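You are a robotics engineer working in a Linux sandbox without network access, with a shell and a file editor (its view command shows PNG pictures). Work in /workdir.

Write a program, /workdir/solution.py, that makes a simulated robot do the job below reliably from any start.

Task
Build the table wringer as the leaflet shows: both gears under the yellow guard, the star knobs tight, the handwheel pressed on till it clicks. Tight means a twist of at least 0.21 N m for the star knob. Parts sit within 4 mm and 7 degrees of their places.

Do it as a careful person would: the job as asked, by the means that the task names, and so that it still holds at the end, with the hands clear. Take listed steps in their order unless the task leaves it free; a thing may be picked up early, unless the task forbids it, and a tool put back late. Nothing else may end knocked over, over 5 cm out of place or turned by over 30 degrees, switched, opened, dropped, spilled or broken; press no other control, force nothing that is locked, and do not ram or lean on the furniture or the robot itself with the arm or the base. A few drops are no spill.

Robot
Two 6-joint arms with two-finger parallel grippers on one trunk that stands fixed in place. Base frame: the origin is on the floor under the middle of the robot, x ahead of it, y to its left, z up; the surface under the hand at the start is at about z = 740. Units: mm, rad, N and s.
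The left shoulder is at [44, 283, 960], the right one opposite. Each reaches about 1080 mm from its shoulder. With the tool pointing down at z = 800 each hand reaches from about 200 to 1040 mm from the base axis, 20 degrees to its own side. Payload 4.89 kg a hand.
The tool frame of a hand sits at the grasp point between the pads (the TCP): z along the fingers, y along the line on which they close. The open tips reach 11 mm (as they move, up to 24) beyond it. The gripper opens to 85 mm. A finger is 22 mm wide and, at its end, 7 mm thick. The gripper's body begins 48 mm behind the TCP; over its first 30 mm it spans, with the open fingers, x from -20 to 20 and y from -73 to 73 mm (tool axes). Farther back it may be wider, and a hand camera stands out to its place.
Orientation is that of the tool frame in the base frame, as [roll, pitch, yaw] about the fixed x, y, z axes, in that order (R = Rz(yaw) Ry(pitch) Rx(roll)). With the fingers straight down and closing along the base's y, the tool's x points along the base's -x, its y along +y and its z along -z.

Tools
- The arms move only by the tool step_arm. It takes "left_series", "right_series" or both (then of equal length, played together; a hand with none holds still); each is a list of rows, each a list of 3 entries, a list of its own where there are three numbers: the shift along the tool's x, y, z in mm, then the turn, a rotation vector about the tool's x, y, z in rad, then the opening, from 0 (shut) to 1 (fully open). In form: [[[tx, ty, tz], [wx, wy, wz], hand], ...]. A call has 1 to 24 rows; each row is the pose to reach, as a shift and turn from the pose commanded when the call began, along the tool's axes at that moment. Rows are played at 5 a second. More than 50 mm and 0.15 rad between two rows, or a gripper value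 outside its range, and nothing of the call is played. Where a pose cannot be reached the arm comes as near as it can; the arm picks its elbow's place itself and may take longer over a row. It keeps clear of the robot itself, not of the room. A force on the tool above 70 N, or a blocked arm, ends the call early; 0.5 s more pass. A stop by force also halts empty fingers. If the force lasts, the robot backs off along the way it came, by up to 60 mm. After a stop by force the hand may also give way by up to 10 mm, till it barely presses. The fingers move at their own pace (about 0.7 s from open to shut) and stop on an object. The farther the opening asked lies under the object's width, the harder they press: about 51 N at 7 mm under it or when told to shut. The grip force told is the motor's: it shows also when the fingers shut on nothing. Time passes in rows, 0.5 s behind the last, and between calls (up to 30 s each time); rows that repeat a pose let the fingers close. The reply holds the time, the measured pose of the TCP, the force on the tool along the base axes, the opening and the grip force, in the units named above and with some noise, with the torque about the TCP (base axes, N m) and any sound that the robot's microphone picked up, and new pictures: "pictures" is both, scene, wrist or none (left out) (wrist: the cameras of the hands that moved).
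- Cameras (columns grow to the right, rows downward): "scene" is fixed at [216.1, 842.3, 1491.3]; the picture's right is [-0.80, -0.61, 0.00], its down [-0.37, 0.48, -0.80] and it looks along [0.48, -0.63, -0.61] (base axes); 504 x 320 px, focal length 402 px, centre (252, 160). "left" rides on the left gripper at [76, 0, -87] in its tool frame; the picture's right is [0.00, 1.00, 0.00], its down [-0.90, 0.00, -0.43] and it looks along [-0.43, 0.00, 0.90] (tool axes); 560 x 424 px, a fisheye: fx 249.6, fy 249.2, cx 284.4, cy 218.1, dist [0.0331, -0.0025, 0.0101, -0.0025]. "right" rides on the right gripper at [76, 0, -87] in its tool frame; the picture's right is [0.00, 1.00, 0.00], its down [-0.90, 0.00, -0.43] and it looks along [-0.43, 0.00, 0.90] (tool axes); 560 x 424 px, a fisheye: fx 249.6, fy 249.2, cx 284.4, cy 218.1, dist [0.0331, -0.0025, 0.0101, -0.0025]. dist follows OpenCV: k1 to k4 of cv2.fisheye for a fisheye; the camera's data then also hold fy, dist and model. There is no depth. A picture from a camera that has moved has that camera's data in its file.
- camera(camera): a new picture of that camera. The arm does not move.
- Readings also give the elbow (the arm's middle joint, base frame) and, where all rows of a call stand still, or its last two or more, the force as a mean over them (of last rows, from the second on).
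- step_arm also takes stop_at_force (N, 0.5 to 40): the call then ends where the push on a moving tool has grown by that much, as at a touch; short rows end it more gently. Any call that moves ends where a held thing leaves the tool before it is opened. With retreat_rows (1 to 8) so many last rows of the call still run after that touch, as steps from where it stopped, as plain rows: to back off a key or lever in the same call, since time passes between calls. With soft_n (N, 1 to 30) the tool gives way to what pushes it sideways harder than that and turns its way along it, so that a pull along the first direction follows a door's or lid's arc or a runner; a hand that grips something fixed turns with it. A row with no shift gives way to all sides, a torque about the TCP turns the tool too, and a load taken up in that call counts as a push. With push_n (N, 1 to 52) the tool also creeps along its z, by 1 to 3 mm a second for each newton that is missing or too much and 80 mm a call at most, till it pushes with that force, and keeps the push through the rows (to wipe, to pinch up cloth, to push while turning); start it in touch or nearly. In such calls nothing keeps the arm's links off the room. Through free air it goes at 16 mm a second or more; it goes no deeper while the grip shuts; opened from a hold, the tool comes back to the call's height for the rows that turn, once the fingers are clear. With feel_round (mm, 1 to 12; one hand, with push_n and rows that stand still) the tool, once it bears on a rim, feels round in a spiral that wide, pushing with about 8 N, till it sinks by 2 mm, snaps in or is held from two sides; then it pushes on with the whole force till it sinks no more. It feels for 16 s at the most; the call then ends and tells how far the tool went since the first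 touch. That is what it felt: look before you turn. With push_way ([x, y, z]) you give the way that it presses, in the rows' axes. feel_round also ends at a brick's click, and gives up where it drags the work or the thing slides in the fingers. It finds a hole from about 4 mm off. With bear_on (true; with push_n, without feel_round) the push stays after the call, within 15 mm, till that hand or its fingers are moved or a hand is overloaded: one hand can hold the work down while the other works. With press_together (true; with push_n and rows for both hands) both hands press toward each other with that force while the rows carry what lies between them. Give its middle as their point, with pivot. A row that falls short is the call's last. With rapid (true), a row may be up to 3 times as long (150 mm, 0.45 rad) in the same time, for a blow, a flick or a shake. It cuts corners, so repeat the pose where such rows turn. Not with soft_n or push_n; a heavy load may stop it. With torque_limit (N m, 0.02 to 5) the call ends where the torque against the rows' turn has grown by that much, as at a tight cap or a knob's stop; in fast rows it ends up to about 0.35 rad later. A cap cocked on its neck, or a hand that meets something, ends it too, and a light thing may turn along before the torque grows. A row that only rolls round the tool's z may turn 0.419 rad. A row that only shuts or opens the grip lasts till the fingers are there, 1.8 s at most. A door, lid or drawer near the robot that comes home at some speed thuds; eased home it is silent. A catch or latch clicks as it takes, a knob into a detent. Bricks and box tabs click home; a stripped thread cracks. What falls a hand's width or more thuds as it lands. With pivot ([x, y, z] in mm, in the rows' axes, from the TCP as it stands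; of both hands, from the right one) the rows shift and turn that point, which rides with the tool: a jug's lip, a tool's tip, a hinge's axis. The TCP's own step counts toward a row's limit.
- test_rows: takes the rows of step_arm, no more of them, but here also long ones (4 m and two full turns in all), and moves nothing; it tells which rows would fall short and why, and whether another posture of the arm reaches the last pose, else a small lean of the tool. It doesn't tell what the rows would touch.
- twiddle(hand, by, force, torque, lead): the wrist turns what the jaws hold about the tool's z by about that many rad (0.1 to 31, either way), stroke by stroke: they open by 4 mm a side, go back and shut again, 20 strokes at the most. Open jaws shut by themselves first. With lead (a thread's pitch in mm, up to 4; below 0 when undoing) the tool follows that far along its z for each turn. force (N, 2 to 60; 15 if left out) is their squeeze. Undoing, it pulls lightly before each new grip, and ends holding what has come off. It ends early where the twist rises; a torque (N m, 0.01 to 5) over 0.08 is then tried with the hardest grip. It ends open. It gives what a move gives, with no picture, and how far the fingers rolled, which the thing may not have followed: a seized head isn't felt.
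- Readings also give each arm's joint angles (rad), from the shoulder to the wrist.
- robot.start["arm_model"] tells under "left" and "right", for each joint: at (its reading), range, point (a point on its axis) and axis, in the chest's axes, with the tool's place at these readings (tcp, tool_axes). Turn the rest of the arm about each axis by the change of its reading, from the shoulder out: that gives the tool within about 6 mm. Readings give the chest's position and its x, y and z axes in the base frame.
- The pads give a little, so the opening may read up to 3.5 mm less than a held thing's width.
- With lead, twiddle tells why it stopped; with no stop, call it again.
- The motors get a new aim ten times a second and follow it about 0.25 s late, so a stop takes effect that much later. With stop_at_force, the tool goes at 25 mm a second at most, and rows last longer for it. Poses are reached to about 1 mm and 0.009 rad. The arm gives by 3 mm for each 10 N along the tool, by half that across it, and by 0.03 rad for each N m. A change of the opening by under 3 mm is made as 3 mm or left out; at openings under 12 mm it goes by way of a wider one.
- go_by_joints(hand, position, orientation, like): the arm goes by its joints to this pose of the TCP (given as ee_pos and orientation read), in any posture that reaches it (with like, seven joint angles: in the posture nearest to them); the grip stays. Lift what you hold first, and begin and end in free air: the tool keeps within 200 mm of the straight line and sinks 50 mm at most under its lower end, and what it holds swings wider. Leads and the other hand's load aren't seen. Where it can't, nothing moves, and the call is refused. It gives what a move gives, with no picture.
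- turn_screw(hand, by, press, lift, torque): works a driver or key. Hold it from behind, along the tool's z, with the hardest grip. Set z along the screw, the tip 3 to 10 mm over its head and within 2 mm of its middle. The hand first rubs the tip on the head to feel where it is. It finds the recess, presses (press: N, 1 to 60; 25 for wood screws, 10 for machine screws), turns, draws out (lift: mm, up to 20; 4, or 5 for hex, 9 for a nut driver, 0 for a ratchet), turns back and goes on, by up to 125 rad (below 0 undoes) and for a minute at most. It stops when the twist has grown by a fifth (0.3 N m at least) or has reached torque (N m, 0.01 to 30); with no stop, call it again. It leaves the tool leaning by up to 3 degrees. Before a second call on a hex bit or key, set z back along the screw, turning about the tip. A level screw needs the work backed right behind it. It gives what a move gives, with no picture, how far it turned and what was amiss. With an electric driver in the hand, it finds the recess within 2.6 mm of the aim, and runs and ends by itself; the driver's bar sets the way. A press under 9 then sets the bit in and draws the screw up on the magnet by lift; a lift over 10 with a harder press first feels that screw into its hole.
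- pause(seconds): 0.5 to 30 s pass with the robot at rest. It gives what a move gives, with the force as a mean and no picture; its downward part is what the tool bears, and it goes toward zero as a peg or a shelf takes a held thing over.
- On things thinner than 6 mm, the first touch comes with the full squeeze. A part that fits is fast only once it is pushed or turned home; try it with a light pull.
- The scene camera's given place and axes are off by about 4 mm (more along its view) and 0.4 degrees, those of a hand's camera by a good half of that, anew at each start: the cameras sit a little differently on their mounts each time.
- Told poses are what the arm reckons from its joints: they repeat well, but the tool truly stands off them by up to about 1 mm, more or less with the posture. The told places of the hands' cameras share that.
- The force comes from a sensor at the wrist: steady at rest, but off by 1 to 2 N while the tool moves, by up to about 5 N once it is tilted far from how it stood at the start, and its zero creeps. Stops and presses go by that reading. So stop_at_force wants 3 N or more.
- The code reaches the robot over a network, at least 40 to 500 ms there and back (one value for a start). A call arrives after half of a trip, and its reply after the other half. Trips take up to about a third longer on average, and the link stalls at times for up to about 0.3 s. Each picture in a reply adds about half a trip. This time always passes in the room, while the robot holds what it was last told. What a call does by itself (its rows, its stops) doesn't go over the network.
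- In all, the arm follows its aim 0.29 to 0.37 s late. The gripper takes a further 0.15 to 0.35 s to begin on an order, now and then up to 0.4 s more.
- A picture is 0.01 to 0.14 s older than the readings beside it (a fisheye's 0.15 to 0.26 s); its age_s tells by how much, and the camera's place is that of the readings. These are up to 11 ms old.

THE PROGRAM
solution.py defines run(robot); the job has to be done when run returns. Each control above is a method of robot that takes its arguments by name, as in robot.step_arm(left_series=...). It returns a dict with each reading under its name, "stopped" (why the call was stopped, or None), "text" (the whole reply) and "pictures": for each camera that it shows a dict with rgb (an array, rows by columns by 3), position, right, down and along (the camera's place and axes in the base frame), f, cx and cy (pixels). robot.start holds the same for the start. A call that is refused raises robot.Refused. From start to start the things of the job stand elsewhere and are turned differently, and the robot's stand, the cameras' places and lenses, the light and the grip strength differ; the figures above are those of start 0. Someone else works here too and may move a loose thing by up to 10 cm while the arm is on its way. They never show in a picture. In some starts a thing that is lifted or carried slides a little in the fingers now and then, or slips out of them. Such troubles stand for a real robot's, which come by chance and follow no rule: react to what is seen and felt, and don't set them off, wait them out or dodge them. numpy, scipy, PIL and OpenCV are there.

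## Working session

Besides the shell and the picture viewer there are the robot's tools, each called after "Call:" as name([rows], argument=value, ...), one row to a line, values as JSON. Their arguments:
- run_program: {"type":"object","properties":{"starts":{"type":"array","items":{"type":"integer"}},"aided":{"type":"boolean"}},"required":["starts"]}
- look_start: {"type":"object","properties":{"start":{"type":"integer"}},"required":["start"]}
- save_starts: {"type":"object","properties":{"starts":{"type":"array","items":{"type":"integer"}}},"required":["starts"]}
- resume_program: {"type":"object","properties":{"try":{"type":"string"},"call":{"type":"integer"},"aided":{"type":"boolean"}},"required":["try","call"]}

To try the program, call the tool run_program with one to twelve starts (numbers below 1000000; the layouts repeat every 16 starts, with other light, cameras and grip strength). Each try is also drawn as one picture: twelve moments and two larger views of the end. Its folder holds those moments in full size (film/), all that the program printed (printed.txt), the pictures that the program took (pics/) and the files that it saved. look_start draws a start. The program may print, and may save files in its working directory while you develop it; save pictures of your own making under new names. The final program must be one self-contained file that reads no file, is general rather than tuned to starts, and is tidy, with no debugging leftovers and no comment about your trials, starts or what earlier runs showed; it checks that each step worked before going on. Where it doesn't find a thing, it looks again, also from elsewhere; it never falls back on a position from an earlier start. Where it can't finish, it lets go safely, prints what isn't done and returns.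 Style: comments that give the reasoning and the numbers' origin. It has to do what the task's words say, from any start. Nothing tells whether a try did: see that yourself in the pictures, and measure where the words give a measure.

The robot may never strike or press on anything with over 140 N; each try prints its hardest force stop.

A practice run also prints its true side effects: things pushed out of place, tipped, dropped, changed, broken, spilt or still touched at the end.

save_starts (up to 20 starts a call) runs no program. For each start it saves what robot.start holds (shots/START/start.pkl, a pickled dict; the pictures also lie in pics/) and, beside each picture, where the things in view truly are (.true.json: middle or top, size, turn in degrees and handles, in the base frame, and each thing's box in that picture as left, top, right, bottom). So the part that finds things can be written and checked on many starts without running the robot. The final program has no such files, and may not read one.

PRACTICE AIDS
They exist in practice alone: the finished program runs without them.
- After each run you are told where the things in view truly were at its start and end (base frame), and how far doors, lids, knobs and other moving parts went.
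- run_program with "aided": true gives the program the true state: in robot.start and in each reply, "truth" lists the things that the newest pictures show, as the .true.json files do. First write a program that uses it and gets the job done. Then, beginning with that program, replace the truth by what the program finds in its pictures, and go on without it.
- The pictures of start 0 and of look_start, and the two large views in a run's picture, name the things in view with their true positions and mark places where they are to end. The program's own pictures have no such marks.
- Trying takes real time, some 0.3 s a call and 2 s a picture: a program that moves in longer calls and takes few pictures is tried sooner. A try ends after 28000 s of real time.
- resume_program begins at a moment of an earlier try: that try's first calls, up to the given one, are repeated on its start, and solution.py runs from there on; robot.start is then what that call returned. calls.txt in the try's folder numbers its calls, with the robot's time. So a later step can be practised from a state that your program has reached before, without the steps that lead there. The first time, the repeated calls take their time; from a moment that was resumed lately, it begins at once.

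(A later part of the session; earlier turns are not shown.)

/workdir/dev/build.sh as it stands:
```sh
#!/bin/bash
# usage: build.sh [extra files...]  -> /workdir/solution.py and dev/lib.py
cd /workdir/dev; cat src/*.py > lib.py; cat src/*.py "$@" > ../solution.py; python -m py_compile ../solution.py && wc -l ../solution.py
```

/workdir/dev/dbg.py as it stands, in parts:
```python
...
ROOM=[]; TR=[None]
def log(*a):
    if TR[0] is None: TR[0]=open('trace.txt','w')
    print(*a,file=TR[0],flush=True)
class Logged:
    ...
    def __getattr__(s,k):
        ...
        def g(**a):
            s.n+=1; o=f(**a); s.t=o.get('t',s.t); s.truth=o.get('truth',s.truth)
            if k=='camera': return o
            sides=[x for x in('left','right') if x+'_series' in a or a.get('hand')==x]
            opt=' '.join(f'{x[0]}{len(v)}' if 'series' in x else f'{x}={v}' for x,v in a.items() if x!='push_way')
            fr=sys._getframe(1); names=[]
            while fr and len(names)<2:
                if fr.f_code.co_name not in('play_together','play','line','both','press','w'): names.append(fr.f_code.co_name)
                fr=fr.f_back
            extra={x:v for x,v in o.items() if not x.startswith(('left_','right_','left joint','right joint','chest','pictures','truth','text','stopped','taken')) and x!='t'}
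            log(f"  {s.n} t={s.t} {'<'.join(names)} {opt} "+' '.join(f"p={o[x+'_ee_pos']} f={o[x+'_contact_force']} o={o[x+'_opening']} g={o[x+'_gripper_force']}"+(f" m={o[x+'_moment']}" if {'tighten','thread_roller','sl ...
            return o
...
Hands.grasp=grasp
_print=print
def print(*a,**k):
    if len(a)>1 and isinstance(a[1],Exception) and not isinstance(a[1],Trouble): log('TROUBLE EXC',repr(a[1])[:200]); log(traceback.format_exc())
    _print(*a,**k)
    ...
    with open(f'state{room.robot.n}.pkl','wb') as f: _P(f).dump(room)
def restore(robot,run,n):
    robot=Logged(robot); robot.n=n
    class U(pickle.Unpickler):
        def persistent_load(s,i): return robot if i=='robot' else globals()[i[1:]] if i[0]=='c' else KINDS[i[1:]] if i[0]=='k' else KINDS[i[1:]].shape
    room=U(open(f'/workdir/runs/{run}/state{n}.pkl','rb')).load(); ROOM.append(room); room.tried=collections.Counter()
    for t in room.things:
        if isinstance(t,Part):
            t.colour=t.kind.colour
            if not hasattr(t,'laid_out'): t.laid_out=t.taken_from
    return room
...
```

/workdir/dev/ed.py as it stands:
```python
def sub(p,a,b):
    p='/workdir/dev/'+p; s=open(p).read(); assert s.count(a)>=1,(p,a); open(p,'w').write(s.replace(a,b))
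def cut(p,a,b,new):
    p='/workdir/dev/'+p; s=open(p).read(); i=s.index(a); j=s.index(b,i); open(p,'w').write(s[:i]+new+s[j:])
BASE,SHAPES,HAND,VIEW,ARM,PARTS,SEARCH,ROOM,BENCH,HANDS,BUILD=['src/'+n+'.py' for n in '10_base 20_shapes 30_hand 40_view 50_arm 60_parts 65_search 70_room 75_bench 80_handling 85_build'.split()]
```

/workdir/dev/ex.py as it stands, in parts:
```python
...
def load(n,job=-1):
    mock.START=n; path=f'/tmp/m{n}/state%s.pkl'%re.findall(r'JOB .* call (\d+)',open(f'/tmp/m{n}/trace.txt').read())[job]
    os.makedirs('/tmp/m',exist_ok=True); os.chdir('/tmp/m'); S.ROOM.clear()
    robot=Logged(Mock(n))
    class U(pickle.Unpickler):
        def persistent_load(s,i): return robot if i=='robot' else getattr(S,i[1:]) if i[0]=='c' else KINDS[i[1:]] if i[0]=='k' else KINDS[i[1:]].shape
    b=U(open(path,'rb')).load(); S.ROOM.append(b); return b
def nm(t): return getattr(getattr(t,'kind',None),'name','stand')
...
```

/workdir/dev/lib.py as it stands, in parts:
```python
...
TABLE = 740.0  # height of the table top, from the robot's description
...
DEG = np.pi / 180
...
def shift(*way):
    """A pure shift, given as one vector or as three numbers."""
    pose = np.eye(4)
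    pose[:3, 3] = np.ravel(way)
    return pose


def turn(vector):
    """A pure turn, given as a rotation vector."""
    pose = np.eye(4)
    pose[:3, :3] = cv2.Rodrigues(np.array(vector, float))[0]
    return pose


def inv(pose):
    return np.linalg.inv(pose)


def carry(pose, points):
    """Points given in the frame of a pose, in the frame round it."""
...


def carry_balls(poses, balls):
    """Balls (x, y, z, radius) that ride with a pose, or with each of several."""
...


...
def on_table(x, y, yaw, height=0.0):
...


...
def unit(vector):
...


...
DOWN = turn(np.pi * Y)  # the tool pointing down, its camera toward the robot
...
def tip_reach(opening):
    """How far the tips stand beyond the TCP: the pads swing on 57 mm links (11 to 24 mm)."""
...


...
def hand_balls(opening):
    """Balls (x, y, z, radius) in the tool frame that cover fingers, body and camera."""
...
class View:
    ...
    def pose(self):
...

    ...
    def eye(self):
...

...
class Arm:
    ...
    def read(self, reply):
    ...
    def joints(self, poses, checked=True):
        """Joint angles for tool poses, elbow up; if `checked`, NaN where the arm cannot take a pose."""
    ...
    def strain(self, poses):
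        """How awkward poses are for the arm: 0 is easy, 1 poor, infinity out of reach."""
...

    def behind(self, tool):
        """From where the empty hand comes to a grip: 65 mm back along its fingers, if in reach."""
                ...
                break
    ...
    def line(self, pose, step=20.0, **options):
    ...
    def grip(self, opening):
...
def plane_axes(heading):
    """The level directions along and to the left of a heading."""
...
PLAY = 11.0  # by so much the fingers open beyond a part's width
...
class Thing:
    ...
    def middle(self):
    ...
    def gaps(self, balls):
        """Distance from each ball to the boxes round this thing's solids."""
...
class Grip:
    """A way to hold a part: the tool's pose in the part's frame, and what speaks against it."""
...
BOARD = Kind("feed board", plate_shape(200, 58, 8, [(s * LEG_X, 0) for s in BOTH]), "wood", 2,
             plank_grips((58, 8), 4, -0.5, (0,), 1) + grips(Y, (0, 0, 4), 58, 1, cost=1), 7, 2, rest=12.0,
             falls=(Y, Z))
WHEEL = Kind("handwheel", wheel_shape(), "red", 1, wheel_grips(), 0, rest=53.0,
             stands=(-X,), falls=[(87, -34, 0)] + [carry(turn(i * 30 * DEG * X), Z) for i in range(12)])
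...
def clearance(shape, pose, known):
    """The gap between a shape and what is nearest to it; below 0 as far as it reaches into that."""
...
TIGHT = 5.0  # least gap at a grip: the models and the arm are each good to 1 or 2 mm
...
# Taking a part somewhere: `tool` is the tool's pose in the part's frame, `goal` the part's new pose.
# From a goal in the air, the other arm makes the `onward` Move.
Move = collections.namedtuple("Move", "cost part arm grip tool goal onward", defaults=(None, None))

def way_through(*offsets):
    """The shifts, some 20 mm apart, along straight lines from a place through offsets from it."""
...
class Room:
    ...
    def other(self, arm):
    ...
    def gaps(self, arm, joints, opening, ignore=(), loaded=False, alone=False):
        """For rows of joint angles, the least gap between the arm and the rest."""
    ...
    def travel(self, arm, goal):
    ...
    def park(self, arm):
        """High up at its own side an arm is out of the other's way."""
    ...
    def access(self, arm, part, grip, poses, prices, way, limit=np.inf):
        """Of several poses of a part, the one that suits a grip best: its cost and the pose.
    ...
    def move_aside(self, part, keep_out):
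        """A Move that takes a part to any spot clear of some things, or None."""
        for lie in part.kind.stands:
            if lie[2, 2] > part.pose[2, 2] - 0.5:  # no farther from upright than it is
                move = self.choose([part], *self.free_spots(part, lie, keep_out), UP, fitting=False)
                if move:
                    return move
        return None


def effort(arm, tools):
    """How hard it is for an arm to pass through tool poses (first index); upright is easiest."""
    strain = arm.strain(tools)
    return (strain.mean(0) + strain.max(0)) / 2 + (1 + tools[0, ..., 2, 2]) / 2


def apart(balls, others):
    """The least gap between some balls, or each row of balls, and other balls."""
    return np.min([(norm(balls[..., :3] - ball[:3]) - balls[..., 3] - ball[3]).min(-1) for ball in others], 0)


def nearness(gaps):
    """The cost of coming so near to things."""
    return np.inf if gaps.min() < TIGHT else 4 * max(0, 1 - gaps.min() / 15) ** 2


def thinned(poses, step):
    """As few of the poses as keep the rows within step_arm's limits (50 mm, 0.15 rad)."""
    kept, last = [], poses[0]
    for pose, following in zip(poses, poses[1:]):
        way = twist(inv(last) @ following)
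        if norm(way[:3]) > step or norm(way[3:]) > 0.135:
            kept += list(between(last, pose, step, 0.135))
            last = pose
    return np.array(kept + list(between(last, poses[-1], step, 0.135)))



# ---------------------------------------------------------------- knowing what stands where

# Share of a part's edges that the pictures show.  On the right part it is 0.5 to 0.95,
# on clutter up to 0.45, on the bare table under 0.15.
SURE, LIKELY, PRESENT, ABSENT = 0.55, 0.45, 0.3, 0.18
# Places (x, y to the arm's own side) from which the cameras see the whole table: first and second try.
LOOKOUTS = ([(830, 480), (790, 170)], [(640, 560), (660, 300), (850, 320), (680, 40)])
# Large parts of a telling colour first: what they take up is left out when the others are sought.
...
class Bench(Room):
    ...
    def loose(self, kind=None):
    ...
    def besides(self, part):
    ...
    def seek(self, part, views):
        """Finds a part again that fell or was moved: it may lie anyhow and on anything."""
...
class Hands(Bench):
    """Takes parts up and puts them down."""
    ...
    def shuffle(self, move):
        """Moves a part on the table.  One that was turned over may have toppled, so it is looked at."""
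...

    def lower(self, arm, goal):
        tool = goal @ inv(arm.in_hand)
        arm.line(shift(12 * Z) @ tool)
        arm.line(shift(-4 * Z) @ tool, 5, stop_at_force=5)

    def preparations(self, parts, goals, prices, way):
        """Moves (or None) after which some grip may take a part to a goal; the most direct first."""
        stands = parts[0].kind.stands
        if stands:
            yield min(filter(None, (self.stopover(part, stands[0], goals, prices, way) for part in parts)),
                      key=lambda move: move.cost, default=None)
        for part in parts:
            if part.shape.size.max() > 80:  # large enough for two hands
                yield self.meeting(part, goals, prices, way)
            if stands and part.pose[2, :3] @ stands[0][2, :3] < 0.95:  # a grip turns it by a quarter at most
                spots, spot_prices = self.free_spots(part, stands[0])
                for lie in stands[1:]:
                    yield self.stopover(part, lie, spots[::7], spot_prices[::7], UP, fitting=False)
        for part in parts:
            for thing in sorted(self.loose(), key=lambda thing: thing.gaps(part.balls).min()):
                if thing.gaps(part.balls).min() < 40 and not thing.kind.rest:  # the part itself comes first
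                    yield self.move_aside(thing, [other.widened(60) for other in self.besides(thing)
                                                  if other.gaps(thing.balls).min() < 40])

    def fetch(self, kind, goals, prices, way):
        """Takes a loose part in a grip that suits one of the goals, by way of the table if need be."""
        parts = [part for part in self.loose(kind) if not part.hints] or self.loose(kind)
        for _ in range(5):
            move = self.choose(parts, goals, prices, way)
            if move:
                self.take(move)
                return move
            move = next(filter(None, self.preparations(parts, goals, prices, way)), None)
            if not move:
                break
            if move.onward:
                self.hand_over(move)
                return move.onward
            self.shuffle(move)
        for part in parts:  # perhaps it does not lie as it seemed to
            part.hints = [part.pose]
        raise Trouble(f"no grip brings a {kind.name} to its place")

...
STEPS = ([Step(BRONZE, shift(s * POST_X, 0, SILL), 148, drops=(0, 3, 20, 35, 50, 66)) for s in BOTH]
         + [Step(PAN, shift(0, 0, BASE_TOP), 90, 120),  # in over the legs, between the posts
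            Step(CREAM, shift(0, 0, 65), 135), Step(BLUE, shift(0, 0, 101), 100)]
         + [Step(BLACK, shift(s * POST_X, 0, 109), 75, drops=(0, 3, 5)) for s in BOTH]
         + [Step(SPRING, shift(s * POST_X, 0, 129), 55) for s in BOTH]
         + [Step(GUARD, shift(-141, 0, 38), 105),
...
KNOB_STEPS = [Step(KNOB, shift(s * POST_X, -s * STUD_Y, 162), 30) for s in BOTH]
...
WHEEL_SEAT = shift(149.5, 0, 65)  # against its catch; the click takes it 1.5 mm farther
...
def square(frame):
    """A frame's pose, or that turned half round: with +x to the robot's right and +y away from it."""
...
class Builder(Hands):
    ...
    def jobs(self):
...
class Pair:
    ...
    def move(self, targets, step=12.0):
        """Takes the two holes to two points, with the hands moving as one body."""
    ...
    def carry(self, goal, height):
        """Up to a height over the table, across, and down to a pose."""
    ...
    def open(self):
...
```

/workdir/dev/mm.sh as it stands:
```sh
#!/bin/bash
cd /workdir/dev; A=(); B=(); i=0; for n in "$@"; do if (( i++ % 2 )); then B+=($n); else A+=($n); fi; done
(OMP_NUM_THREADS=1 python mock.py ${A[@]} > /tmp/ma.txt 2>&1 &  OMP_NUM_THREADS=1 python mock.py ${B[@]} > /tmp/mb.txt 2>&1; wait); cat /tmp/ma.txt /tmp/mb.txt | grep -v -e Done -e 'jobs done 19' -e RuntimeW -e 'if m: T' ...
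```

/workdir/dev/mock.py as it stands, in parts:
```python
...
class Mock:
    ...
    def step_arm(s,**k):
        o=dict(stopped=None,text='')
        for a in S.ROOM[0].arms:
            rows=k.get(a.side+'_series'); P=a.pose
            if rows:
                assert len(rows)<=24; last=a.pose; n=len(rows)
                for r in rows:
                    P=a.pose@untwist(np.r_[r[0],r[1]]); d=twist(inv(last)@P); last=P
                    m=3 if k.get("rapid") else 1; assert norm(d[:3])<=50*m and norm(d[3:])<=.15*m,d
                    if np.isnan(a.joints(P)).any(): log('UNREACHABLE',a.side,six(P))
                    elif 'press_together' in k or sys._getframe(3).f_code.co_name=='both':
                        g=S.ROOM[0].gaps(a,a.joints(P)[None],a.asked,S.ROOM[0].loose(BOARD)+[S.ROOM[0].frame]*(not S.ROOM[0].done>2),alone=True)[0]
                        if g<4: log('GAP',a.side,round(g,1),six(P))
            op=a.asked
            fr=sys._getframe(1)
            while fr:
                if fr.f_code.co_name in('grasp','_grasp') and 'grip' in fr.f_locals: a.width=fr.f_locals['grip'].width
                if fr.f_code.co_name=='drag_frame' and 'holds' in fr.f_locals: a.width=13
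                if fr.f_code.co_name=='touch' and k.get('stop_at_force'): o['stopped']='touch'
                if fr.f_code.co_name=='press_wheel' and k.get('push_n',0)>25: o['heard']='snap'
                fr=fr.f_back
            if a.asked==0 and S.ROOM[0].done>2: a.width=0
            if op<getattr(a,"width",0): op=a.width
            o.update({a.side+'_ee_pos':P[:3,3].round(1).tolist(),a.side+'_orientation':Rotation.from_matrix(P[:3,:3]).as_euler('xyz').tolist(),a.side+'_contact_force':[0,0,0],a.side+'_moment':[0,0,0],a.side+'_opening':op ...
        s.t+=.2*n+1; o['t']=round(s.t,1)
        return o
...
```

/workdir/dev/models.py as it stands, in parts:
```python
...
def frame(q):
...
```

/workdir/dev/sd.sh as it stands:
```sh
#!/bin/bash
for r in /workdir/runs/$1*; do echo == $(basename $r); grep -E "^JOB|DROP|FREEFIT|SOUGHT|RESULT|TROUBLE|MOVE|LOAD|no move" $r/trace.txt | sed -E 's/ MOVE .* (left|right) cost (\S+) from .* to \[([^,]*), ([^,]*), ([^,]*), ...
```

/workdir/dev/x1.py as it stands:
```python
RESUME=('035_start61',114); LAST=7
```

```bash
cd /workdir/dev; ./build.sh dbg.py; time ./mm.sh 0 1 2 3 4 5 6 7 8 9 10 11 12 13 14 15 | cut -c1-330
```

```text
2640 ../solution.py
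0  STATION [873.4, 24.2, -100.0] -> [830.0, 25.0, -90.0] clear [] 49s t=498.4
     bron:l4.0/50d20 bron:l4.0/20d66 drip:l2.0/10 crea:l0.1/7 blue:l0.0/8 blac:l1.1/10 blac:r1.1/10 spri:l1.6/10 spri:l2.0/20 guar:l1.2/30 top :l0.9/10 knob:l1.8/0 knob:r1.8/0 boar:r2.7/10 boar:r2.4/10 hand:r1.6/50
2  STATION [861.3, -60.1, 85.0] -> [840.0, 50.0, 90.0] clear [] 70s t=544.6
     bron:l4.4/30d66 bron:l4.2/0d66 drip:l2.6/10 crea:l0.8/22 blue:l0.1/8 blac:r1.1/10 blac:r1.7/30 spri:r1.7/0 spri:l1.6/10 guar:r1.1/30 top :l0.8/10 knob:l2.3/10 knob:l1.8/0 boar:r5.0/10 boar:r3.1/10 hand:r2.2/50
     GAP right 3.9 [744.1, -121.9, 774.1, 12.2, -168.9, -53.3]
     GAP right 3.8 [744.1, -121.9, 774.1, 12.2, -168.9, -53.3]
     GAP right 3.8 [744.1, -121.9, 774.1, 12.2, -168.9, -53.3]
     GAP right 3.8 [744.1, -121.9, 774.1, 12.2, -168.9, -53.3]
4  STATION [892.7, 16.2, -99.0] -> [860.0, 50.0, -90.0] clear [] 47s t=513.6
     bron:l4.0/10d66 bron:l4.1/20d66 drip:l2.7/10 crea:l0.1/7 blue:l0.0/8 blac:r2.0/40 blac:r1.1/10 spri:l1.6/10 spri:r2.0/20 guar:l0.8/20 top :l0.9/20 knob:l1.8/0 knob:l2.5/20 boar:r3.2/10 boar:r2.3/10 hand:r1.6/50
6  STATION [931.4, -8.6, -77.0] -> [860.0, 75.0, -90.0] clear ['guard'] 44s t=526.2
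     guar:l0.2/10 bron:l4.0/10d66 bron:l4.2/20d66 drip:l1.9/10 crea:l0.1/7 blue:l0.0/8 blac:r2.2/40 blac:r1.1/10 spri:l1.6/10 spri:l2.4/20 guar:l0.8/20 top :l0.8/10 knob:l1.8/0 knob:l2.3/20 boar:r2.8/10 boar:r2.2/10 hand:r1.6/50
8  STATION [961.3, -139.9, -85.0] -> [910.0, 25.0, -85.0] clear ['star knob'] 53s t=586.0
     knob:l1.4/20 bron:l4.1/10d66 bron:l5.4/10d-36 bron:r4.1/20d66 drip:l6.0/10 drip:l3.3/20 crea:l0.1/23 blue:l0.5/15 blac:r2.0/40 blac:r1.2/20 spri:l1.6/10 spri:l3.5/30 guar:l1.2/10 top :l1.2/30 knob:l2.4/20 knob:r3.0/30 boar:r4.9/10 boar:r2.1/10 hand:r1.6/50
10  STATION [882.1, -91.7, -78.0] -> [830.0, 0.0, -90.0] clear [] 55s t=546.2
     bron:l4.0/10d66 bron:l4.7/30d66 drip:l2.0/10 crea:l0.1/8 blue:l0.2/8 blac:r1.3/20 blac:r1.7/30 spri:l1.6/10 spri:r2.0/20 guar:l1.5/10 guar:l0.8/20 top :l0.8/10 knob:l1.8/0 knob:l2.7/20 boar:r2.2/10 boar:r2.1/10 hand:r1.6/50
12  STATION [890.8, -124.9, -83.0] -> [860.0, 0.0, -90.0] clear ['bronze block'] 52s t=532.2
     bron:l1.9/20d-36 bron:l4.0/50d20 bron:l4.3/30d66 drip:l2.8/10 crea:l0.1/15 blue:l0.3/8 blac:l1.1/10 blac:r1.1/10 spri:l1.6/10 spri:r2.0/20 guar:l3.0/50 top :l0.9/20 knob:l1.9/10 knob:r1.8/0 boar:r2.8/10 boar:r2.1/10 hand:r1.6/50
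14  STATION [865.9, -50.1, 98.0] -> [840.0, -25.0, 90.0] clear [] 69s t=586.2
     bron:l4.3/30d66 bron:l4.2/10d66 drip:l2.0/10 crea:r0.3/8 blue:r0.3/8 blac:r1.1/10 blac:r1.7/20 spri:r1.7/0 spri:l1.6/10 guar:l1.1/0 guar:r0.8/20 top :l0.9/20 knob:r1.9/10 knob:l1.9/10 boar:r2.3/10 boar:r2.1/10 hand:r2.1/50
1  STATION [948.6, 72.1, -84.0] -> [910.0, 75.0, -84.0] clear ['guard'] 60s t=555.8
     guar:l0.4/0 bron:l4.0/50d20 bron:l4.0/50d20 drip:l2.6/10 crea:l0.6/15 blue:l0.8/15 blac:r2.6/50 blac:r1.3/20 spri:l1.6/10 spri:l2.7/30 guar:l1.1/10 top :l1.1/20 knob:l2.0/10 knob:l3.5/20 knob:r2.5/20 boar:r4.9/20 boar:r2.5/30 hand:r1.6/50
3  STATION [918.6, -8.3, -107.0] -> [850.0, 0.0, -90.0] clear [] 50s t=533.8
     bron:r4.0/50d20 bron:r4.2/0d66 drip:l3.1/20 drip:l2.4/10 crea:l0.3/15 blue:l0.1/7 blac:r1.7/30 blac:r1.3/10 spri:l1.6/10 spri:l2.3/20 guar:l0.9/10 top :l0.9/20 knob:l1.9/10 knob:l3.3/30 boar:r5.6/20 boar:r3.6/10 hand:r1.6/50
     GAP right 3.9 [632.7, -142.2, 774.1, 37.3, 160.3, 50.5]
     GAP right 3.9 [632.7, -142.2, 774.1, 37.3, 160.3, 50.5]
     GAP right 3.9 [632.7, -142.2, 774.1, 37.3, 160.3, 50.5]
     GAP right 3.9 [632.7, -142.2, 774.1, 37.3, 160.3, 50.5]
5  STATION [986.7, -80.8, -99.0] -> [910.0, 75.0, -90.0] clear ['black block', 'bronze block', 'drip pan', 'spring', 'spring'] 54s t=615.6
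     drip:l2.7/10 blac:r0.2/10 bron:l1.9/20d-36 spri:l1.2/20 spri:l1.3/20 bron:l4.0/50d20 bron:l4.3/30d66 drip:l3.5/10 crea:l0.1/15 blue:l0.4/15 blac:l1.5/30 blac:r1.6/20 spri:l1.6/10 spri:r2.0/20 guar:l1.2/10 top :l1.2/30 knob:l2.2/10 knob:l3.2/30 boar:r5.6/10 boar:r2.1/10 hand:r1.6/50
7  STATION [867.8, -40.0, 87.0] -> [860.0, 25.0, 90.0] clear [] 73s t=583.8
     bron:l4.0/50d20 bron:l4.0/10d66 drip:l2.0/10 crea:l0.2/15 blue:l0.6/8 blac:r1.1/10 blac:l1.2/10 spri:r1.8/0 spri:l1.6/10 guar:l2.5/30 guar:r0.8/20 top :l0.9/20 knob:r2.9/30 knob:l1.9/10 boar:r2.9/10 boar:r2.3/10 hand:r2.1/50
9  STATION [854.0, -122.0, -94.0] -> [840.0, -50.0, -90.0] clear ['bronze block'] 60s t=566.0
     bron:l1.6/20d-36 bron:l4.0/50d20 bron:l5.0/20d-36 bron:r4.0/50d20 drip:l2.3/10 crea:l0.1/15 blue:r0.0/8 blac:r1.2/20 blac:r1.1/10 spri:l1.6/10 spri:r2.6/30 guar:l0.8/20 top :l0.9/20 knob:l1.9/10 knob:r1.8/0 boar:r2.3/10 boar:r2.1/20 hand:r1.6/50
11  STATION [903.4, 67.4, -104.0] -> [870.0, 75.0, -90.0] clear [] 44s t=525.8
     bron:l4.0/50d20 bron:l4.0/50d20 drip:l1.9/10 crea:l0.3/7 blue:l0.2/7 blac:l1.1/10 blac:r1.1/10 spri:l1.6/10 spri:l2.0/20 guar:l1.9/30 guar:l0.8/20 top :l0.9/20 knob:l1.9/0 knob:l2.4/20 boar:r3.1/10 boar:r2.1/10 hand:r1.6/50
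13  STATION [851.8, -39.0, -87.0] -> [820.0, 0.0, -90.0] clear [] 53s t=535.0
     bron:l4.0/10d66 bron:r6.8/40d-36 bron:r4.2/0d66 drip:l2.4/0 crea:l0.2/7 blue:r0.2/7 blac:r1.2/20 blac:r1.1/10 spri:l1.6/10 spri:r1.6/0 guar:l0.8/20 top :l0.8/10 knob:l1.8/0 knob:r2.3/20 boar:r2.1/10 boar:r2.1/10 hand:r1.6/50
15  STATION [847.7, -3.0, -91.0] -> [847.7, -3.0, -91.0] clear [] 54s t=540.8
     bron:l4.5/20d66 bron:l9.0/42d-36 bron:r4.1/20d66 drip:l2.0/10 crea:l0.1/15 blue:r0.1/15 blac:l1.2/20 blac:r1.2/20 spri:l1.6/10 spri:l2.3/20 guar:l1.9/20 guar:l1.1/10 top :l0.9/20 knob:l1.9/10 knob:l3.3/30 boar:r2.5/10 boar:r2.4/10 hand:r1.6/50
real	7m29.709s
user	14m40.307s
sys	0m1.966s
```

```bash
cd /workdir/dev; cat > mc.py <<'E'
# Monte Carlo: a part has fallen somewhere along its way; is there a plan?   mc.py first last
import sys,time,re
from ex import *
JOBS=[2,3,4,5,6,7,8,9,10,11,12,13,14,15,16,17]
def case(seed):
    rng=np.random.default_rng(seed); n=int(rng.integers(16)); job=int(rng.choice(JOBS))
    b=load(n,job); S.TR[0]=open(f'/tmp/mc_{seed}.txt','w')
    steps=STEPS+KNOB_STEPS
    kind=steps[job-2].kind if job<15 else BOARD if job<17 else WHEEL
    seat=b.frame.pose@(steps[job-2].seat if job<15 else WHEEL_SEAT if job==17 else np.eye(4))
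    part=b.loose(kind)[rng.integers(len(b.loose(kind)))]; others=b.besides(part)
    for _ in range(300):
        u=np.clip(rng.uniform(-.3,1.15),0,1); xy=(1-u)*part.middle[:2]+u*seat[:2,3]+rng.normal(0,35,2)
        lie=kind.lies[rng.integers(len(kind.lies))]
        for floor in 0,14:
            P=on_table(*xy,rng.uniform(0,7),floor)@shift(-carry(lie,kind.shape.middle)*[1,1,0])@lie
            if floor and b.frame.gaps(np.array([[*xy,TABLE+14,0]]))[0]>1: continue
            if clearance(kind.shape,shift(.3*Z)@P,others)>0 and xy[0]>610 and all(t.gaps(np.array([[*carry(P,kind.shape.middle),0]]))[0]>0 for t in others): break
        else: continue
        break
    else: return None
    part.pose=P
    for t in b.loose(kind):          # the hard case: it is the last of its kind
        if t is not part and job in(3,8,10,14,16): pass
        elif t is not part: t.kind_was=t.kind; t.seat=inv(b.frame.pose)@t.pose
    return n,job,b,part
if __name__=='__main__':
  for seed in (range(int(sys.argv[1]),int(sys.argv[2])) if len(sys.argv)==3 else map(int,sys.argv[2:])):
    c=case(seed)
    if not c: continue
    n,job,b,part=c; t0=time.process_time(); P=part.pose; res='ok'
    near=min((t.gaps(np.c_[carry(P,part.shape.points),np.zeros(len(part.shape.points))]).min(),nm(t)) for t in b.besides(part))
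    loc=carry(inv(square(b.frame.pose)),part.middle).round()
    b.tried=collections.Counter()
    try: b.jobs()[job][1]()
    except Trouble as t: res='FAIL '+str(t)[:40]
    S.TR[0].flush(); moves=open(f'/tmp/mc_{seed}.txt').read().count('MOVE')
    print(seed,f'L{n} J{job}',part.kind.name,'at',part.kind and carry(P,part.shape.middle).round()[:2],'fr',loc,'up',P[2,:3].round(1),f'near {near[0]:.0f} {near[1]}',res,f'{moves}mv {time.process_time()-t0:.0f}s',flush=True)
E
(OMP_NUM_THREADS=1 timeout 560 python mc.py 0 100 > /tmp/mc_a.log 2>&1 & OMP_NUM_THREADS=1 timeout 560 python mc.py 100 200 > /tmp/mc_b.log 2>&1; wait); cat /tmp/mc_a.log /tmp/mc_b.log | grep -c " ok "; cat /tmp/mc_a.log /tmp/mc_b.log | grep -v " ok " | cut -c1-190
```

```text
60
2 L13 J6 blue roller at [926. -26.] fr [ 29. 109.  18.] up [0. 0. 1.] near 5 frame FAIL no grip brings a blue roller to its plac 1mv 14s
9 L6 J15 feed board at [ 968. -272.] fr [350. 111.  29.] up [ 0. -1.  0.] near 10 stand FAIL the fingers missed the feed board 1mv 10s
13 L14 J15 feed board at [ 884. -233.] fr [211.  47.  29.] up [ 0. -1.  0.] near 14 feed board FAIL the fingers missed the feed board 1mv 9s
14 L2 J15 feed board at [ 872. -254.] fr [308.  33.  29.] up [ 0. -1.  0.] near 16 stand FAIL the fingers missed the feed board 1mv 10s
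18 L14 J8 black block at [827. 131.] fr [-153.  -10.   12.] up [-0.8  0.  -0.6] near 3 frame FAIL no grip brings a black block to its plac 0mv 21s
19 L9 J8 black block at [ 841. -386.] fr [340.   2.  18.] up [ 0. -1.  0.] near 4 stand FAIL no grip brings a black block to its plac 0mv 19s
25 L8 J4 drip pan at [985. 298.] fr [-262.  100.   28.] up [ 0. -1.  0.] near 8 top bar FAIL no grip brings a drip pan to its place 1mv 18s
31 L8 J16 feed board at [ 903. -223.] fr [251. -28.  29.] up [ 0. -1.  0.] near 10 stand FAIL the fingers missed the feed board 1mv 12s
104 L11 J15 feed board at [ 904. -157.] fr [233.  37.  29.] up [ 0. -1.  0.] near 26 stand FAIL the fingers missed the feed board 1mv 11s
108 L0 J15 feed board at [ 995. -306.] fr [331. 169.  29.] up [ 0. -1.  0.] near 9 stand FAIL no grip brings a feed board to its place 0mv 6s
112 L3 J3 bronze block at [811. -86.] fr [ 87. -35.  26.] up [-1.  0.  0.] near 0 frame FAIL no grip brings a bronze block to its pla 0mv 33s
117 L2 J16 feed board at [ 849. -260.] fr [314.   9.  29.] up [ 0. -1.  0.] near 6 stand FAIL the fingers missed the feed board 1mv 16s
118 L6 J16 feed board at [ 843. -105.] fr [183. -15.  29.] up [ 0. -1.  0.] near 24 stand FAIL the fingers missed the feed board 1mv 9s
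122 L13 J15 feed board at [ 944. -132.] fr [135. 126.  29.] up [ 0. -1.  0.] near 19 frame FAIL the fingers missed the feed board 1mv 9s
125 L7 J15 feed board at [958. -49.] fr [78. 98. 29.] up [ 0. -1.  0.] near 5 frame FAIL no grip brings a feed board to its place 0mv 7s
127 L8 J2 bronze block at [845. 177.] fr [-153.  -51.   24.] up [ 0.  0. -1.] near 0 frame FAIL no grip brings a bronze block to its pla 0mv 29s
```

```bash
cd /workdir/dev; cat > e.py <<'E'
from ed import *
sub(ROOM,'''# From a goal in the air, the other arm makes the `onward` Move.
''','''# From a goal in the air, the other arm makes the `onward` Move.  Without a `grip`, the part is pushed.
''')
sub(ROOM,'''                if move:
                    return move
        return None


def effort''','''                if move:
                    return move
        return None

    def openness(self, part, pose):
        """The share of its grips from above for which there is room and reach, with a part at a pose."""
        holds, free = [grip for grip in part.kind.holds if not grip.skew], []
        for arm, width in itertools.product(self.arms, {grip.width for grip in holds}):
            tools = np.vstack([pose @ part.kind.copies @ grip.pose for grip in holds if grip.width == width])
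            tools = tools[tools[:, 2, 2] < -0.45]
            for tools in np.array_split(tools[::1 + len(tools) // 100], 1):
                reached = arm.strain(tools) < np.inf
                gaps = self.gaps(arm, arm.joints(tools[reached]), width + PLAY, [part], alone=True)
                free += [*(gaps > TIGHT), *reached[~reached]]
        return np.mean(free)

    def push_out(self, part):
        """A Move in which shut fingertips push a part to where a hand gets at it better; or None."""
        near = [thing for thing in self.things if thing is not part and thing.gaps(part.balls).min() < 200]
        points, least = carry(part.pose, part.shape.points), min(0, clearance(part.shape, part.pose, near)) - 1
        goals = []
        for way, far in zip(plane_axes(np.arange(16) * np.pi / 8)[0], itertools.repeat(None)):
            for far in range(15, 151, 15):
                goal = shift(far * way) @ part.pose
                middle = (part.middle + far * way)[:2]
                if clearance(part.shape, goal, near) < least or np.any((middle < self.area[0]) | (middle > self.area[1])):
                    break
                if far % 45 == 15:
                    goals.append((far / 1500 - self.openness(part, goal), way, far))
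        hands = np.array([turn(lean * DEG * axis) @ turn(roll * DEG * Z) @ DOWN @ shift(-Z * (tip_reach(0) - 6))
                          for lean in (0, 20, 40) for axis in plane_axes(np.arange(8 if lean else 1) * np.pi / 4)[0]
                          for roll in range(0, 360, 30)])
        balls = carry_balls(hands, hand_balls(0))
        hands[:, 2, 3] += points[:, 2].min() + 4 - (balls[..., 2] - balls[..., 3]).min(1)  # just off the ground
        for cost, way, far in sorted(goals, key=lambda goal: goal[0]):
            ahead, aside = ((points - part.middle) @ np.c_[way, np.cross(Z, way)]).T
            start = (part.middle + (ahead[np.abs(aside) < 15].min() - 18) * way) * [1, 1, 0]
            tools = np.vstack([shift(start + np.cross(Z, way) * off) @ hands for off in (0, -7, 7)])
            prices = np.repeat([0, 1, 1], len(hands)) + np.where(
                part.gaps(carry_balls(tools, hand_balls(0))).min(1) > 2, 0, np.inf)
            for arm in self.arms:
                _, tool = self.access(arm, part, Grip(np.eye(4)), tools, prices, way_through((far + 6) * way))
                if tool is not None:
                    return Move(cost, part, arm, None, inv(part.pose) @ tool, shift(far * way) @ part.pose)
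        return None


def effort''')
sub(ROOM,'''            for tools in np.array_split(tools[::1 + len(tools) // 100], 1):
                reached = arm.strain(tools) < np.inf
                gaps = self.gaps(arm, arm.joints(tools[reached]), width + PLAY, [part], alone=True)
                free += [*(gaps > TIGHT), *reached[~reached]]
''','''            tools = tools[::1 + len(tools) // 100]
            reached = arm.strain(tools) < np.inf
            gaps = self.gaps(arm, arm.joints(tools[reached]), width + PLAY, [part], alone=True)
            free += [*(gaps > TIGHT), *reached[~reached]]
''')
sub(ROOM,"for way, far in zip(plane_axes(np.arange(16) * np.pi / 8)[0], itertools.repeat(None)):","for way in plane_axes(np.arange(16) * np.pi / 8)[0]:")
sub(HANDS,'''    def lower(self, arm, goal):''','''    def push(self, move):
        """Pushes a part along with shut fingertips, and looks where it has ended up."""
        arm, part, tool = move.arm, move.part, move.part.pose @ move.tool
        way = (move.goal - part.pose)[:3, 3]
        part.hints = [move.goal, part.pose]
        self.park(self.other(arm))
        arm.asked = 0
        self.travel(arm, arm.behind(tool))
        if arm.line(tool, stop_at_force=10):
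            arm.line(shift(way + 6 * unit(way)) @ tool, stop_at_force=15)
            arm.line(shift(-6 * unit(way)) @ arm.pose)
        arm.line(arm.behind(arm.pose))
        part.pose = move.goal
        self.seek(part, [])

    def lower(self, arm, goal):''')
sub(HANDS,'''                                                  if other.gaps(thing.balls).min() < 40])
''','''                                                  if other.gaps(thing.balls).min() < 40])
            yield self.push_out(part)
''')
sub(HANDS,'''                return move.onward
            self.shuffle(move)
''','''                return move.onward
            (self.shuffle if move.grip else self.push)(move)
''')
sub('dbg.py','_print=print','''_push=Hands.push
def push(s,m): log(f" PUSH {m.part.kind.name} {m.arm.side} cost {m.cost:.2f} from {m.part.middle.round()} by {(m.goal-m.part.pose)[:3,3].round()} lean {np.degrees(np.arccos(-(m.part.pose@m.tool)[2,2])):.0f}"); return _push(s,m)
Hands.push=push
_print=print''')
sub('mock.py',"            if a.asked==0 and S.ROOM[0].done>2: a.width=0\n","            if a.asked==0 and S.ROOM[0].done>=2 and not a.load and not grasping: a.width=0\n")
sub('mock.py',"            fr=sys._getframe(1)\n","            fr=sys._getframe(1); grasping=False\n")
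sub('mock.py',"a.width=fr.f_locals['grip'].width","a.width=fr.f_locals['grip'].width; grasping=True")
sub('mc.py',"moves=open(f'/tmp/mc_{seed}.txt').read().count('MOVE')","moves=''.join(x[0] for x in re.findall('MOVE|PUSH',open(f'/tmp/mc_{seed}.txt').read()))")
sub('mc.py',"{moves}mv","{moves}")
sub('sd.sh','MOVE|LOAD','MOVE|PUSH|LOAD')
E
python e.py; ./build.sh dbg.py; (OMP_NUM_THREADS=1 timeout 560 python mc.py x 2 9 18 19 25 13 > /tmp/mc_a.log 2>&1 & OMP_NUM_THREADS=1 timeout 560 python mc.py x 108 112 125 127 118 > /tmp/mc_b.log 2>&1; wait); cat /tmp/mc_a.log /tmp/mc_b.log | cut -c1-190; grep -h PUSH /tmp/mc_{2,9,18,19,25,108,112,125,127}.txt
```

```text
2701 ../solution.py
2 L13 J6 blue roller at [926. -26.] fr [ 29. 109.  18.] up [0. 0. 1.] near 5 frame FAIL no grip brings a blue roller to its plac MPPPP 49s
9 L6 J15 feed board at [ 968. -272.] fr [350. 111.  29.] up [ 0. -1.  0.] near 10 stand ok MM 19s
18 L14 J8 black block at [827. 131.] fr [-153.  -10.   12.] up [-0.8  0.  -0.6] near 3 frame FAIL no grip brings a black block to its plac PP 85s
19 L9 J8 black block at [ 841. -386.] fr [340.   2.  18.] up [ 0. -1.  0.] near 4 stand ok PM 21s
25 L8 J4 drip pan at [985. 298.] fr [-262.  100.   28.] up [ 0. -1.  0.] near 8 top bar ok MPMPMM 49s
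13 L14 J15 feed board at [ 884. -233.] fr [211.  47.  29.] up [ 0. -1.  0.] near 14 feed board ok MM 16s
108 L0 J15 feed board at [ 995. -306.] fr [331. 169.  29.] up [ 0. -1.  0.] near 9 stand FAIL no grip brings a feed board to its place PPPPP 25s
112 L3 J3 bronze block at [811. -86.] fr [ 87. -35.  26.] up [-1.  0.  0.] near 0 frame FAIL no grip brings a bronze block to its pla P 74s
125 L7 J15 feed board at [958. -49.] fr [78. 98. 29.] up [ 0. -1.  0.] near 5 frame FAIL no grip brings a feed board to its place PPPPP 39s
127 L8 J2 bronze block at [845. 177.] fr [-153.  -51.   24.] up [ 0.  0. -1.] near 0 frame ok PMMM 59s
118 L6 J16 feed board at [ 843. -105.] fr [183. -15.  29.] up [ 0. -1.  0.] near 24 stand ok MM 13s
 PUSH blue roller right cost 0.01 from [926. -26. 758.] by [ 0. 15.  0.] lean 20
 PUSH blue roller right cost 0.01 from [926. -11. 758.] by [ 0. 15.  0.] lean 20
 PUSH blue roller right cost 0.01 from [926.   4. 758.] by [ 0. 15.  0.] lean 20
 PUSH blue roller right cost 0.01 from [926.  19. 758.] by [ 0. 15.  0.] lean 20
 PUSH black block left cost 0.01 from [827. 131. 752.] by [15.  0.  0.] lean 20
 PUSH black block right cost 0.01 from [842. 131. 752.] by [15.  0.  0.] lean 40
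 PUSH black block right cost -0.25 from [ 841. -386.  758.] by [ -57. -139.    0.] lean 20
 PUSH drip pan left cost -0.24 from [985. 298. 768.] by [-60.   0.   0.] lean 40
 PUSH drip pan left cost -0.38 from [925. 298. 768.] by [-60.   0.   0.] lean 20
 PUSH feed board right cost 0.01 from [ 995. -306.  769.] by [ 0. 15.  0.] lean 40
 PUSH feed board right cost 0.01 from [ 995. -291.  769.] by [ 0. 15.  0.] lean 20
 PUSH feed board right cost 0.01 from [ 995. -276.  769.] by [ 0. 15.  0.] lean 40
 PUSH feed board right cost 0.01 from [ 995. -261.  769.] by [ 0. 15.  0.] lean 40
 PUSH feed board right cost 0.01 from [ 995. -246.  769.] by [ 0. 15.  0.] lean 20
 PUSH bronze block left cost -0.03 from [811. -86. 766.] by [-14.  -6.   0.] lean 20
 PUSH feed board right cost 0.01 from [958. -49. 769.] by [ 0. 15.  0.] lean 40
 PUSH feed board right cost 0.01 from [958. -34. 769.] by [ 0. 15.  0.] lean 20
 PUSH feed board right cost 0.01 from [958. -19. 769.] by [ 0. 15.  0.] lean 40
 PUSH feed board right cost 0.01 from [958.  -4. 769.] by [ 0. 15.  0.] lean 40
 PUSH feed board right cost 0.01 from [958.  11. 769.] by [ 0. 15.  0.] lean 40
 PUSH bronze block right cost -0.03 from [845. 177. 764.] by [-11. -11.   0.] lean 40
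```

```bash
cd /workdir/dev; cat > e.py <<'E'
from ed import *
cut(ROOM,'''        near = [thing for thing in self.things if thing is not part and thing.gaps(part.balls).min() < 200]''','''        hands = np.array(''','''        near = [thing for thing in self.things if thing is not part and thing.gaps(part.balls).min() < 200]
        points, least = carry(part.pose, part.shape.points), min(0, clearance(part.shape, part.pose, near)) - 1
        goals = []
        for way in plane_axes(np.arange(16) * np.pi / 8)[0]:
            for far in range(15, 200, 15):
                goal, middle = shift(far * way) @ part.pose, part.middle + far * way
                if (clearance(part.shape, goal, near) < least
                        or np.any((middle[:2] < self.area[0]) | (middle[:2] > self.area[1]))):
                    break
                if far % 45 == 15:  # if no place is any good yet, it goes toward the open and toward the robot
                    room = min([100] + [thing.gaps(np.array([[*middle, 0]]))[0] for thing in near])
                    goals.append(((far / 2 + middle[0] - 2 * room) / 3000 - self.openness(part, goal), way, far))
''')
E
python e.py; ./build.sh dbg.py; (OMP_NUM_THREADS=1 timeout 400 python mc.py x 2 25 127 > /tmp/mc_a.log 2>&1 & OMP_NUM_THREADS=1 timeout 400 python mc.py x 108 112 125 19 > /tmp/mc_b.log 2>&1; wait); cat /tmp/mc_a.log /tmp/mc_b.log | cut -c1-190; grep -h PUSH /tmp/mc_{2,19,25,108,112,125,127}.txt
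```

```text
2702 ../solution.py
2 L13 J6 blue roller at [926. -26.] fr [ 29. 109.  18.] up [0. 0. 1.] near 5 frame FAIL no grip brings a blue roller to its plac MPPPP 58s
25 L8 J4 drip pan at [985. 298.] fr [-262.  100.   28.] up [ 0. -1.  0.] near 8 top bar ok MPMPMM 47s
127 L8 J2 bronze block at [845. 177.] fr [-153.  -51.   24.] up [ 0.  0. -1.] near 0 frame ok PMMM 57s
108 L0 J15 feed board at [ 995. -306.] fr [331. 169.  29.] up [ 0. -1.  0.] near 9 stand FAIL no grip brings a feed board to its place PPPPP 25s
112 L3 J3 bronze block at [811. -86.] fr [ 87. -35.  26.] up [-1.  0.  0.] near 0 frame FAIL no grip brings a bronze block to its pla P 70s
125 L7 J15 feed board at [958. -49.] fr [78. 98. 29.] up [ 0. -1.  0.] near 5 frame FAIL no grip brings a feed board to its place PPPPP 43s
19 L9 J8 black block at [ 841. -386.] fr [340.   2.  18.] up [ 0. -1.  0.] near 4 stand ok PM 21s
 PUSH blue roller right cost 0.29 from [926. -26. 758.] by [ 0. 15.  0.] lean 20
 PUSH blue roller right cost 0.29 from [926. -11. 758.] by [ 0. 15.  0.] lean 20
 PUSH blue roller right cost 0.29 from [926.   4. 758.] by [ 0. 15.  0.] lean 20
 PUSH blue roller right cost 0.29 from [926.  19. 758.] by [ 0. 15.  0.] lean 20
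 PUSH black block right cost -0.19 from [ 841. -386.  758.] by [ -75. -180.    0.] lean 20
 PUSH drip pan left cost -0.02 from [985. 298. 768.] by [-60.   0.   0.] lean 40
 PUSH drip pan left cost -0.17 from [925. 298. 768.] by [-60.   0.   0.] lean 20
 PUSH feed board right cost 0.31 from [ 995. -306.  769.] by [  0. -15.   0.] lean 20
 PUSH feed board right cost 0.31 from [ 995. -321.  769.] by [ 0. 15.  0.] lean 40
 PUSH feed board right cost 0.31 from [ 995. -306.  769.] by [  0. -15.   0.] lean 20
 PUSH feed board right cost 0.31 from [ 995. -321.  769.] by [ 0. 15.  0.] lean 40
 PUSH feed board right cost 0.31 from [ 995. -306.  769.] by [  0. -15.   0.] lean 20
 PUSH bronze block left cost 0.22 from [811. -86. 766.] by [-14.  -6.   0.] lean 20
 PUSH feed board right cost 0.31 from [958. -49. 769.] by [ 0. 15.  0.] lean 40
 PUSH feed board right cost 0.31 from [958. -34. 769.] by [ 0. 15.  0.] lean 20
 PUSH feed board right cost 0.31 from [958. -19. 769.] by [ 0. 15.  0.] lean 40
 PUSH feed board right cost 0.31 from [958.  -4. 769.] by [ 0. 15.  0.] lean 40
 PUSH feed board right cost 0.31 from [958.  11. 769.] by [ 0. 15.  0.] lean 40
 PUSH bronze block right cost 0.23 from [845. 177. 764.] by [-11. -11.   0.] lean 40
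```

```bash
cd /workdir/dev; cat > e.py <<'E'
from ed import *
sub('dbg.py','def restore(robot,run,n):\n    robot=Logged(robot); robot.n=n','def restore(robot,run,n,now=None):\n    robot=Logged(robot); robot.n=now or n')
sub('dbg.py','''    for t in room.things:
        if isinstance(t,Part):
            t.colour=t.kind.colour''','''    if now:
        for a in room.arms: a.read(robot.start); a.asked=a.opening
    for t in room.things:
        if isinstance(t,Part):
            t.colour=t.kind.colour''')
sub(ROOM,'''                    goals.append(((far / 2 + middle[0] - 2 * room) / 3000 - self.openness(part, goal), way, far))
''','''                    cost = (middle[0] - 2 * room - far / 2) / 3000 - self.openness(part, goal) * (1 - far / 400)
                    goals.append((cost, way, far))
''')
E
python e.py; echo "RESUME=('035_start63',57,67); LAST=4" > x1.py; ./build.sh dbg.py x1.py
```

```text
2706 ../solution.py
```

Call:
resume_program(try="035_start63", call=67, aided=true)

```text
start 63: the program ran to its end; ended at 456 s after 92 calls; force stops 0; side effects: none; picture: runs/038_start63/film.png
truly, at the start (base frame, mm): wringer frame middle [848.0, 12.0, 827.0], turned -91.0 degrees; drip pan middle [862.0, 337.0, 748.0], turned -4.0 degrees; bronze bearing block middle [670.0, 187.0, 750.0], turned 116.0 degrees; black pressure block middle [664.0, -191.0, 754.0], turned 68.0 degrees; red spring middle [886.0, 199.0, 750.0], turned 64.0 degrees; bronze bearing block middle [993.0, 1.0, 750.0], turned 99.0 degrees; black pressure block middle [655.0, -298.0, 754.0], turned 90.0 degrees; red spring middle [767.0, 239.0, 750.0], turned 3.0 degrees; cream roller middle [721.0, -3.0, 766.0], turned 0.0 degrees; blue roller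 middle [657.0, 11.0, 766.0], turned 0.0 degrees; feed board middle [908.0, -341.0, 756.0], turned -21.0 degrees; feed board middle [875.0, -425.0, 756.0], turned -21.0 degrees; yellow gear guard middle [1008.0, 185.0, 784.0], turned 160.0 degrees; top bar middle [943.0, 421.0, 746.0], turned 2.0 degrees; star knob middle [775.0, 427.0, 749.0], turned -10.0 degrees; star knob middle [670.0, 361.0, 749.0], turned 160.0 degrees
truly, at the end (base frame, mm): wringer frame middle [847.0, 13.0, 827.0], turned -91.0 degrees; drip pan middle [862.0, 337.0, 748.0], turned -4.0 degrees; bronze bearing block middle [848.0, 112.0, 786.0], turned -90.0 degrees; black pressure block middle [664.0, -191.0, 754.0], turned 68.0 degrees; red spring middle [886.0, 199.0, 750.0], turned 64.0 degrees; bronze bearing block middle [846.0, -117.0, 786.0], turned 89.0 degrees; black pressure block middle [655.0, -298.0, 754.0], turned 90.0 degrees; red spring middle [767.0, 239.0, 750.0], turned 3.0 degrees; cream roller middle [721.0, -3.0, 766.0], turned 0.0 degrees; blue roller middle [657.0, 11.0, 766.0], turned 0.0 degrees; feed board middle [908.0, -341.0, 756.0], turned -21.0 degrees; feed board middle [875.0, -425.0, 756.0], turned -21.0 degrees; yellow gear guard middle [1008.0, 185.0, 784.0], turned 160.0 degrees; top bar middle [943.0, 421.0, 746.0], turned 2.0 degrees; star knob middle [775.0, 427.0, 749.0], turned -10.0 degrees; star knob middle [670.0, 361.0, 749.0], turned 160.0 degrees
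Trouble: the bronze block is not where it was
jobs done 4 of 19
```

```bash
cd /workdir/dev; r=$(ls ../runs | tail -1); ./sd.sh $r; grep -A9 PUSH ../runs/$r/trace.txt | cut -c1-190
```

```text
== 038_start63
JOB 3 bronze block call 67 t 0 cpu 0
 mv left 8.7 ->687.7,200.8,740.0 42 42
TROUBLE the bronze block is not where it was
 FREEFIT 25 guesses [82, 84, 87] 0.80 at [953. 8. 752.] up [-1. -0. 0.] 5s
 SOUGHT mid [953.1 8.2 752. ] up [-1. -0. 0.] tilt 90 | err [ 0.1 0.2 -0. ] tilt 90
 PUSH bronze block left cost 0.19 from [953. 8. 752.] by [ -6. -14. 0.] lean 20
 FREEFIT 26 guesses [96, 98, 101] 0.75 at [998. 44. 752.] up [-1. -0. -0.] 5s
 SOUGHT mid [998.1 44.4 752. ] up [-1. -0. -0.] tilt 90 | err [ 0.1 0.4 -0. ] tilt 90
 PUSH bronze block left cost 0.27 from [998. 44. 752.] by [-14. -6. 0.] lean 40
 FREEFIT 26 guesses [108, 111] 0.77 at [987. 42. 752.] up [ 1. 0. -0.] 4s
 SOUGHT mid [986.6 41.8 752. ] up [ 1. 0. -0.] tilt 90 | err [0.6 0.8 0. ] tilt 90
 mv left 8.5 ->687.7,230.8,752.0 30 30
 mv left 5.5 ->687.7,200.8,740.0 50 40
 FREEFIT 25 guesses [139, 141, 144] 0.81 at [688. 201. 750.] up [ 0. -0. 1.] 5s
 SOUGHT mid [687.8 201. 750. ] up [ 0. -0. 1.] tilt 0 | err [-0.2 0. -0. ] tilt 0
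 mv right 4.0 ->845.9,-117.3,841.7 20 20
 PUSH bronze block left cost 0.19 from [953.   8. 752.] by [ -6. -14.   0.] lean 20
  88 t=245.9 travel<park r18 p=[518.8, -498.9, 1038.2] f=[0.7, 0.3, 0.0] o=85.2 g=0.1
  89 t=251.1 travel<push l19 p=[936.7, 40.0, 828.0] f=[1.4, 0.2, 0.0] o=0.0 g=42.7
  90 t=254.4 push<push l4 stop_at_force=10 p=[960.5, 41.0, 769.2] f=[1.4, 0.5, -0.4] o=0.0 g=42.9
  91 t=256.0 push<push l2 stop_at_force=15 p=[952.1, 21.4, 770.1] f=[1.2, 1.1, -0.7] o=0.0 g=42.8
  92 t=257.0 push<push l1 p=[954.8, 26.5, 770.1] f=[1.5, 0.4, 0.1] o=0.0 g=42.3
  93 t=258.6 push<push l4 p=[931.9, 27.3, 830.7] f=[1.3, 1.1, -1.3] o=0.0 g=42.8
  94 t=263.5 travel<park l19 p=[519.1, 499.5, 1039.6] f=[0.7, -0.3, 0.1] o=0.0 g=43.0
  95 t=268.3 travel<views_from r18 p=[855.7, -3.8, 878.7] f=[0.1, -0.2, 0.2] o=85.2 g=0.1
  97 t=271.5 travel<views_from r10 p=[926.2, -42.3, 901.2] f=[0.3, -0.3, 0.2] o=85.2 g=0.1
--
 PUSH bronze block left cost 0.27 from [998.  44. 752.] by [-14.  -6.   0.] lean 40
  102 t=312.2 travel<push l4 p=[993.5, 88.6, 817.9] f=[2.4, 0.8, -0.2] o=0.0 g=43.8
  103 t=315.6 push<push l4 stop_at_force=10 p=[1022.8, 59.2, 767.7] f=[1.7, 1.2, -0.1] o=0.0 g=43.8
  104 t=317.2 push<push l2 stop_at_force=15 p=[1003.7, 51.3, 768.8] f=[2.7, 1.3, 0.0] o=0.0 g=43.5
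  105 t=318.2 push<push l1 p=[1008.6, 52.7, 768.4] f=[1.5, 1.3, -0.4] o=0.0 g=44.9
  106 t=319.8 push<push l4 p=[979.1, 81.8, 818.2] f=[2.2, 1.2, -0.7] o=0.0 g=43.8
  107 t=322.0 travel<views_from l6 p=[948.2, 59.3, 901.5] f=[1.4, 0.9, -0.7] o=85.2 g=0.0
  109 t=326.7 travel<park l17 p=[518.6, 498.5, 1039.8] f=[0.7, -0.2, -0.3] o=85.2 g=0.0
  110 t=331.0 travel<views_from r17 p=[918.6, -75.5, 903.1] f=[0.1, -0.2, 1.0] o=85.2 g=0.2
 FREEFIT bronze block 26 guesses [108, 111] 0.77 at [987.  42. 752.] up [ 1.  0. -0.] 4s
```

```bash
cd /workdir/dev; rm -rf src_v038; cp -r src src_v038; ./build.sh dbg.py x4.py
```

```text
2721 ../solution.py
```

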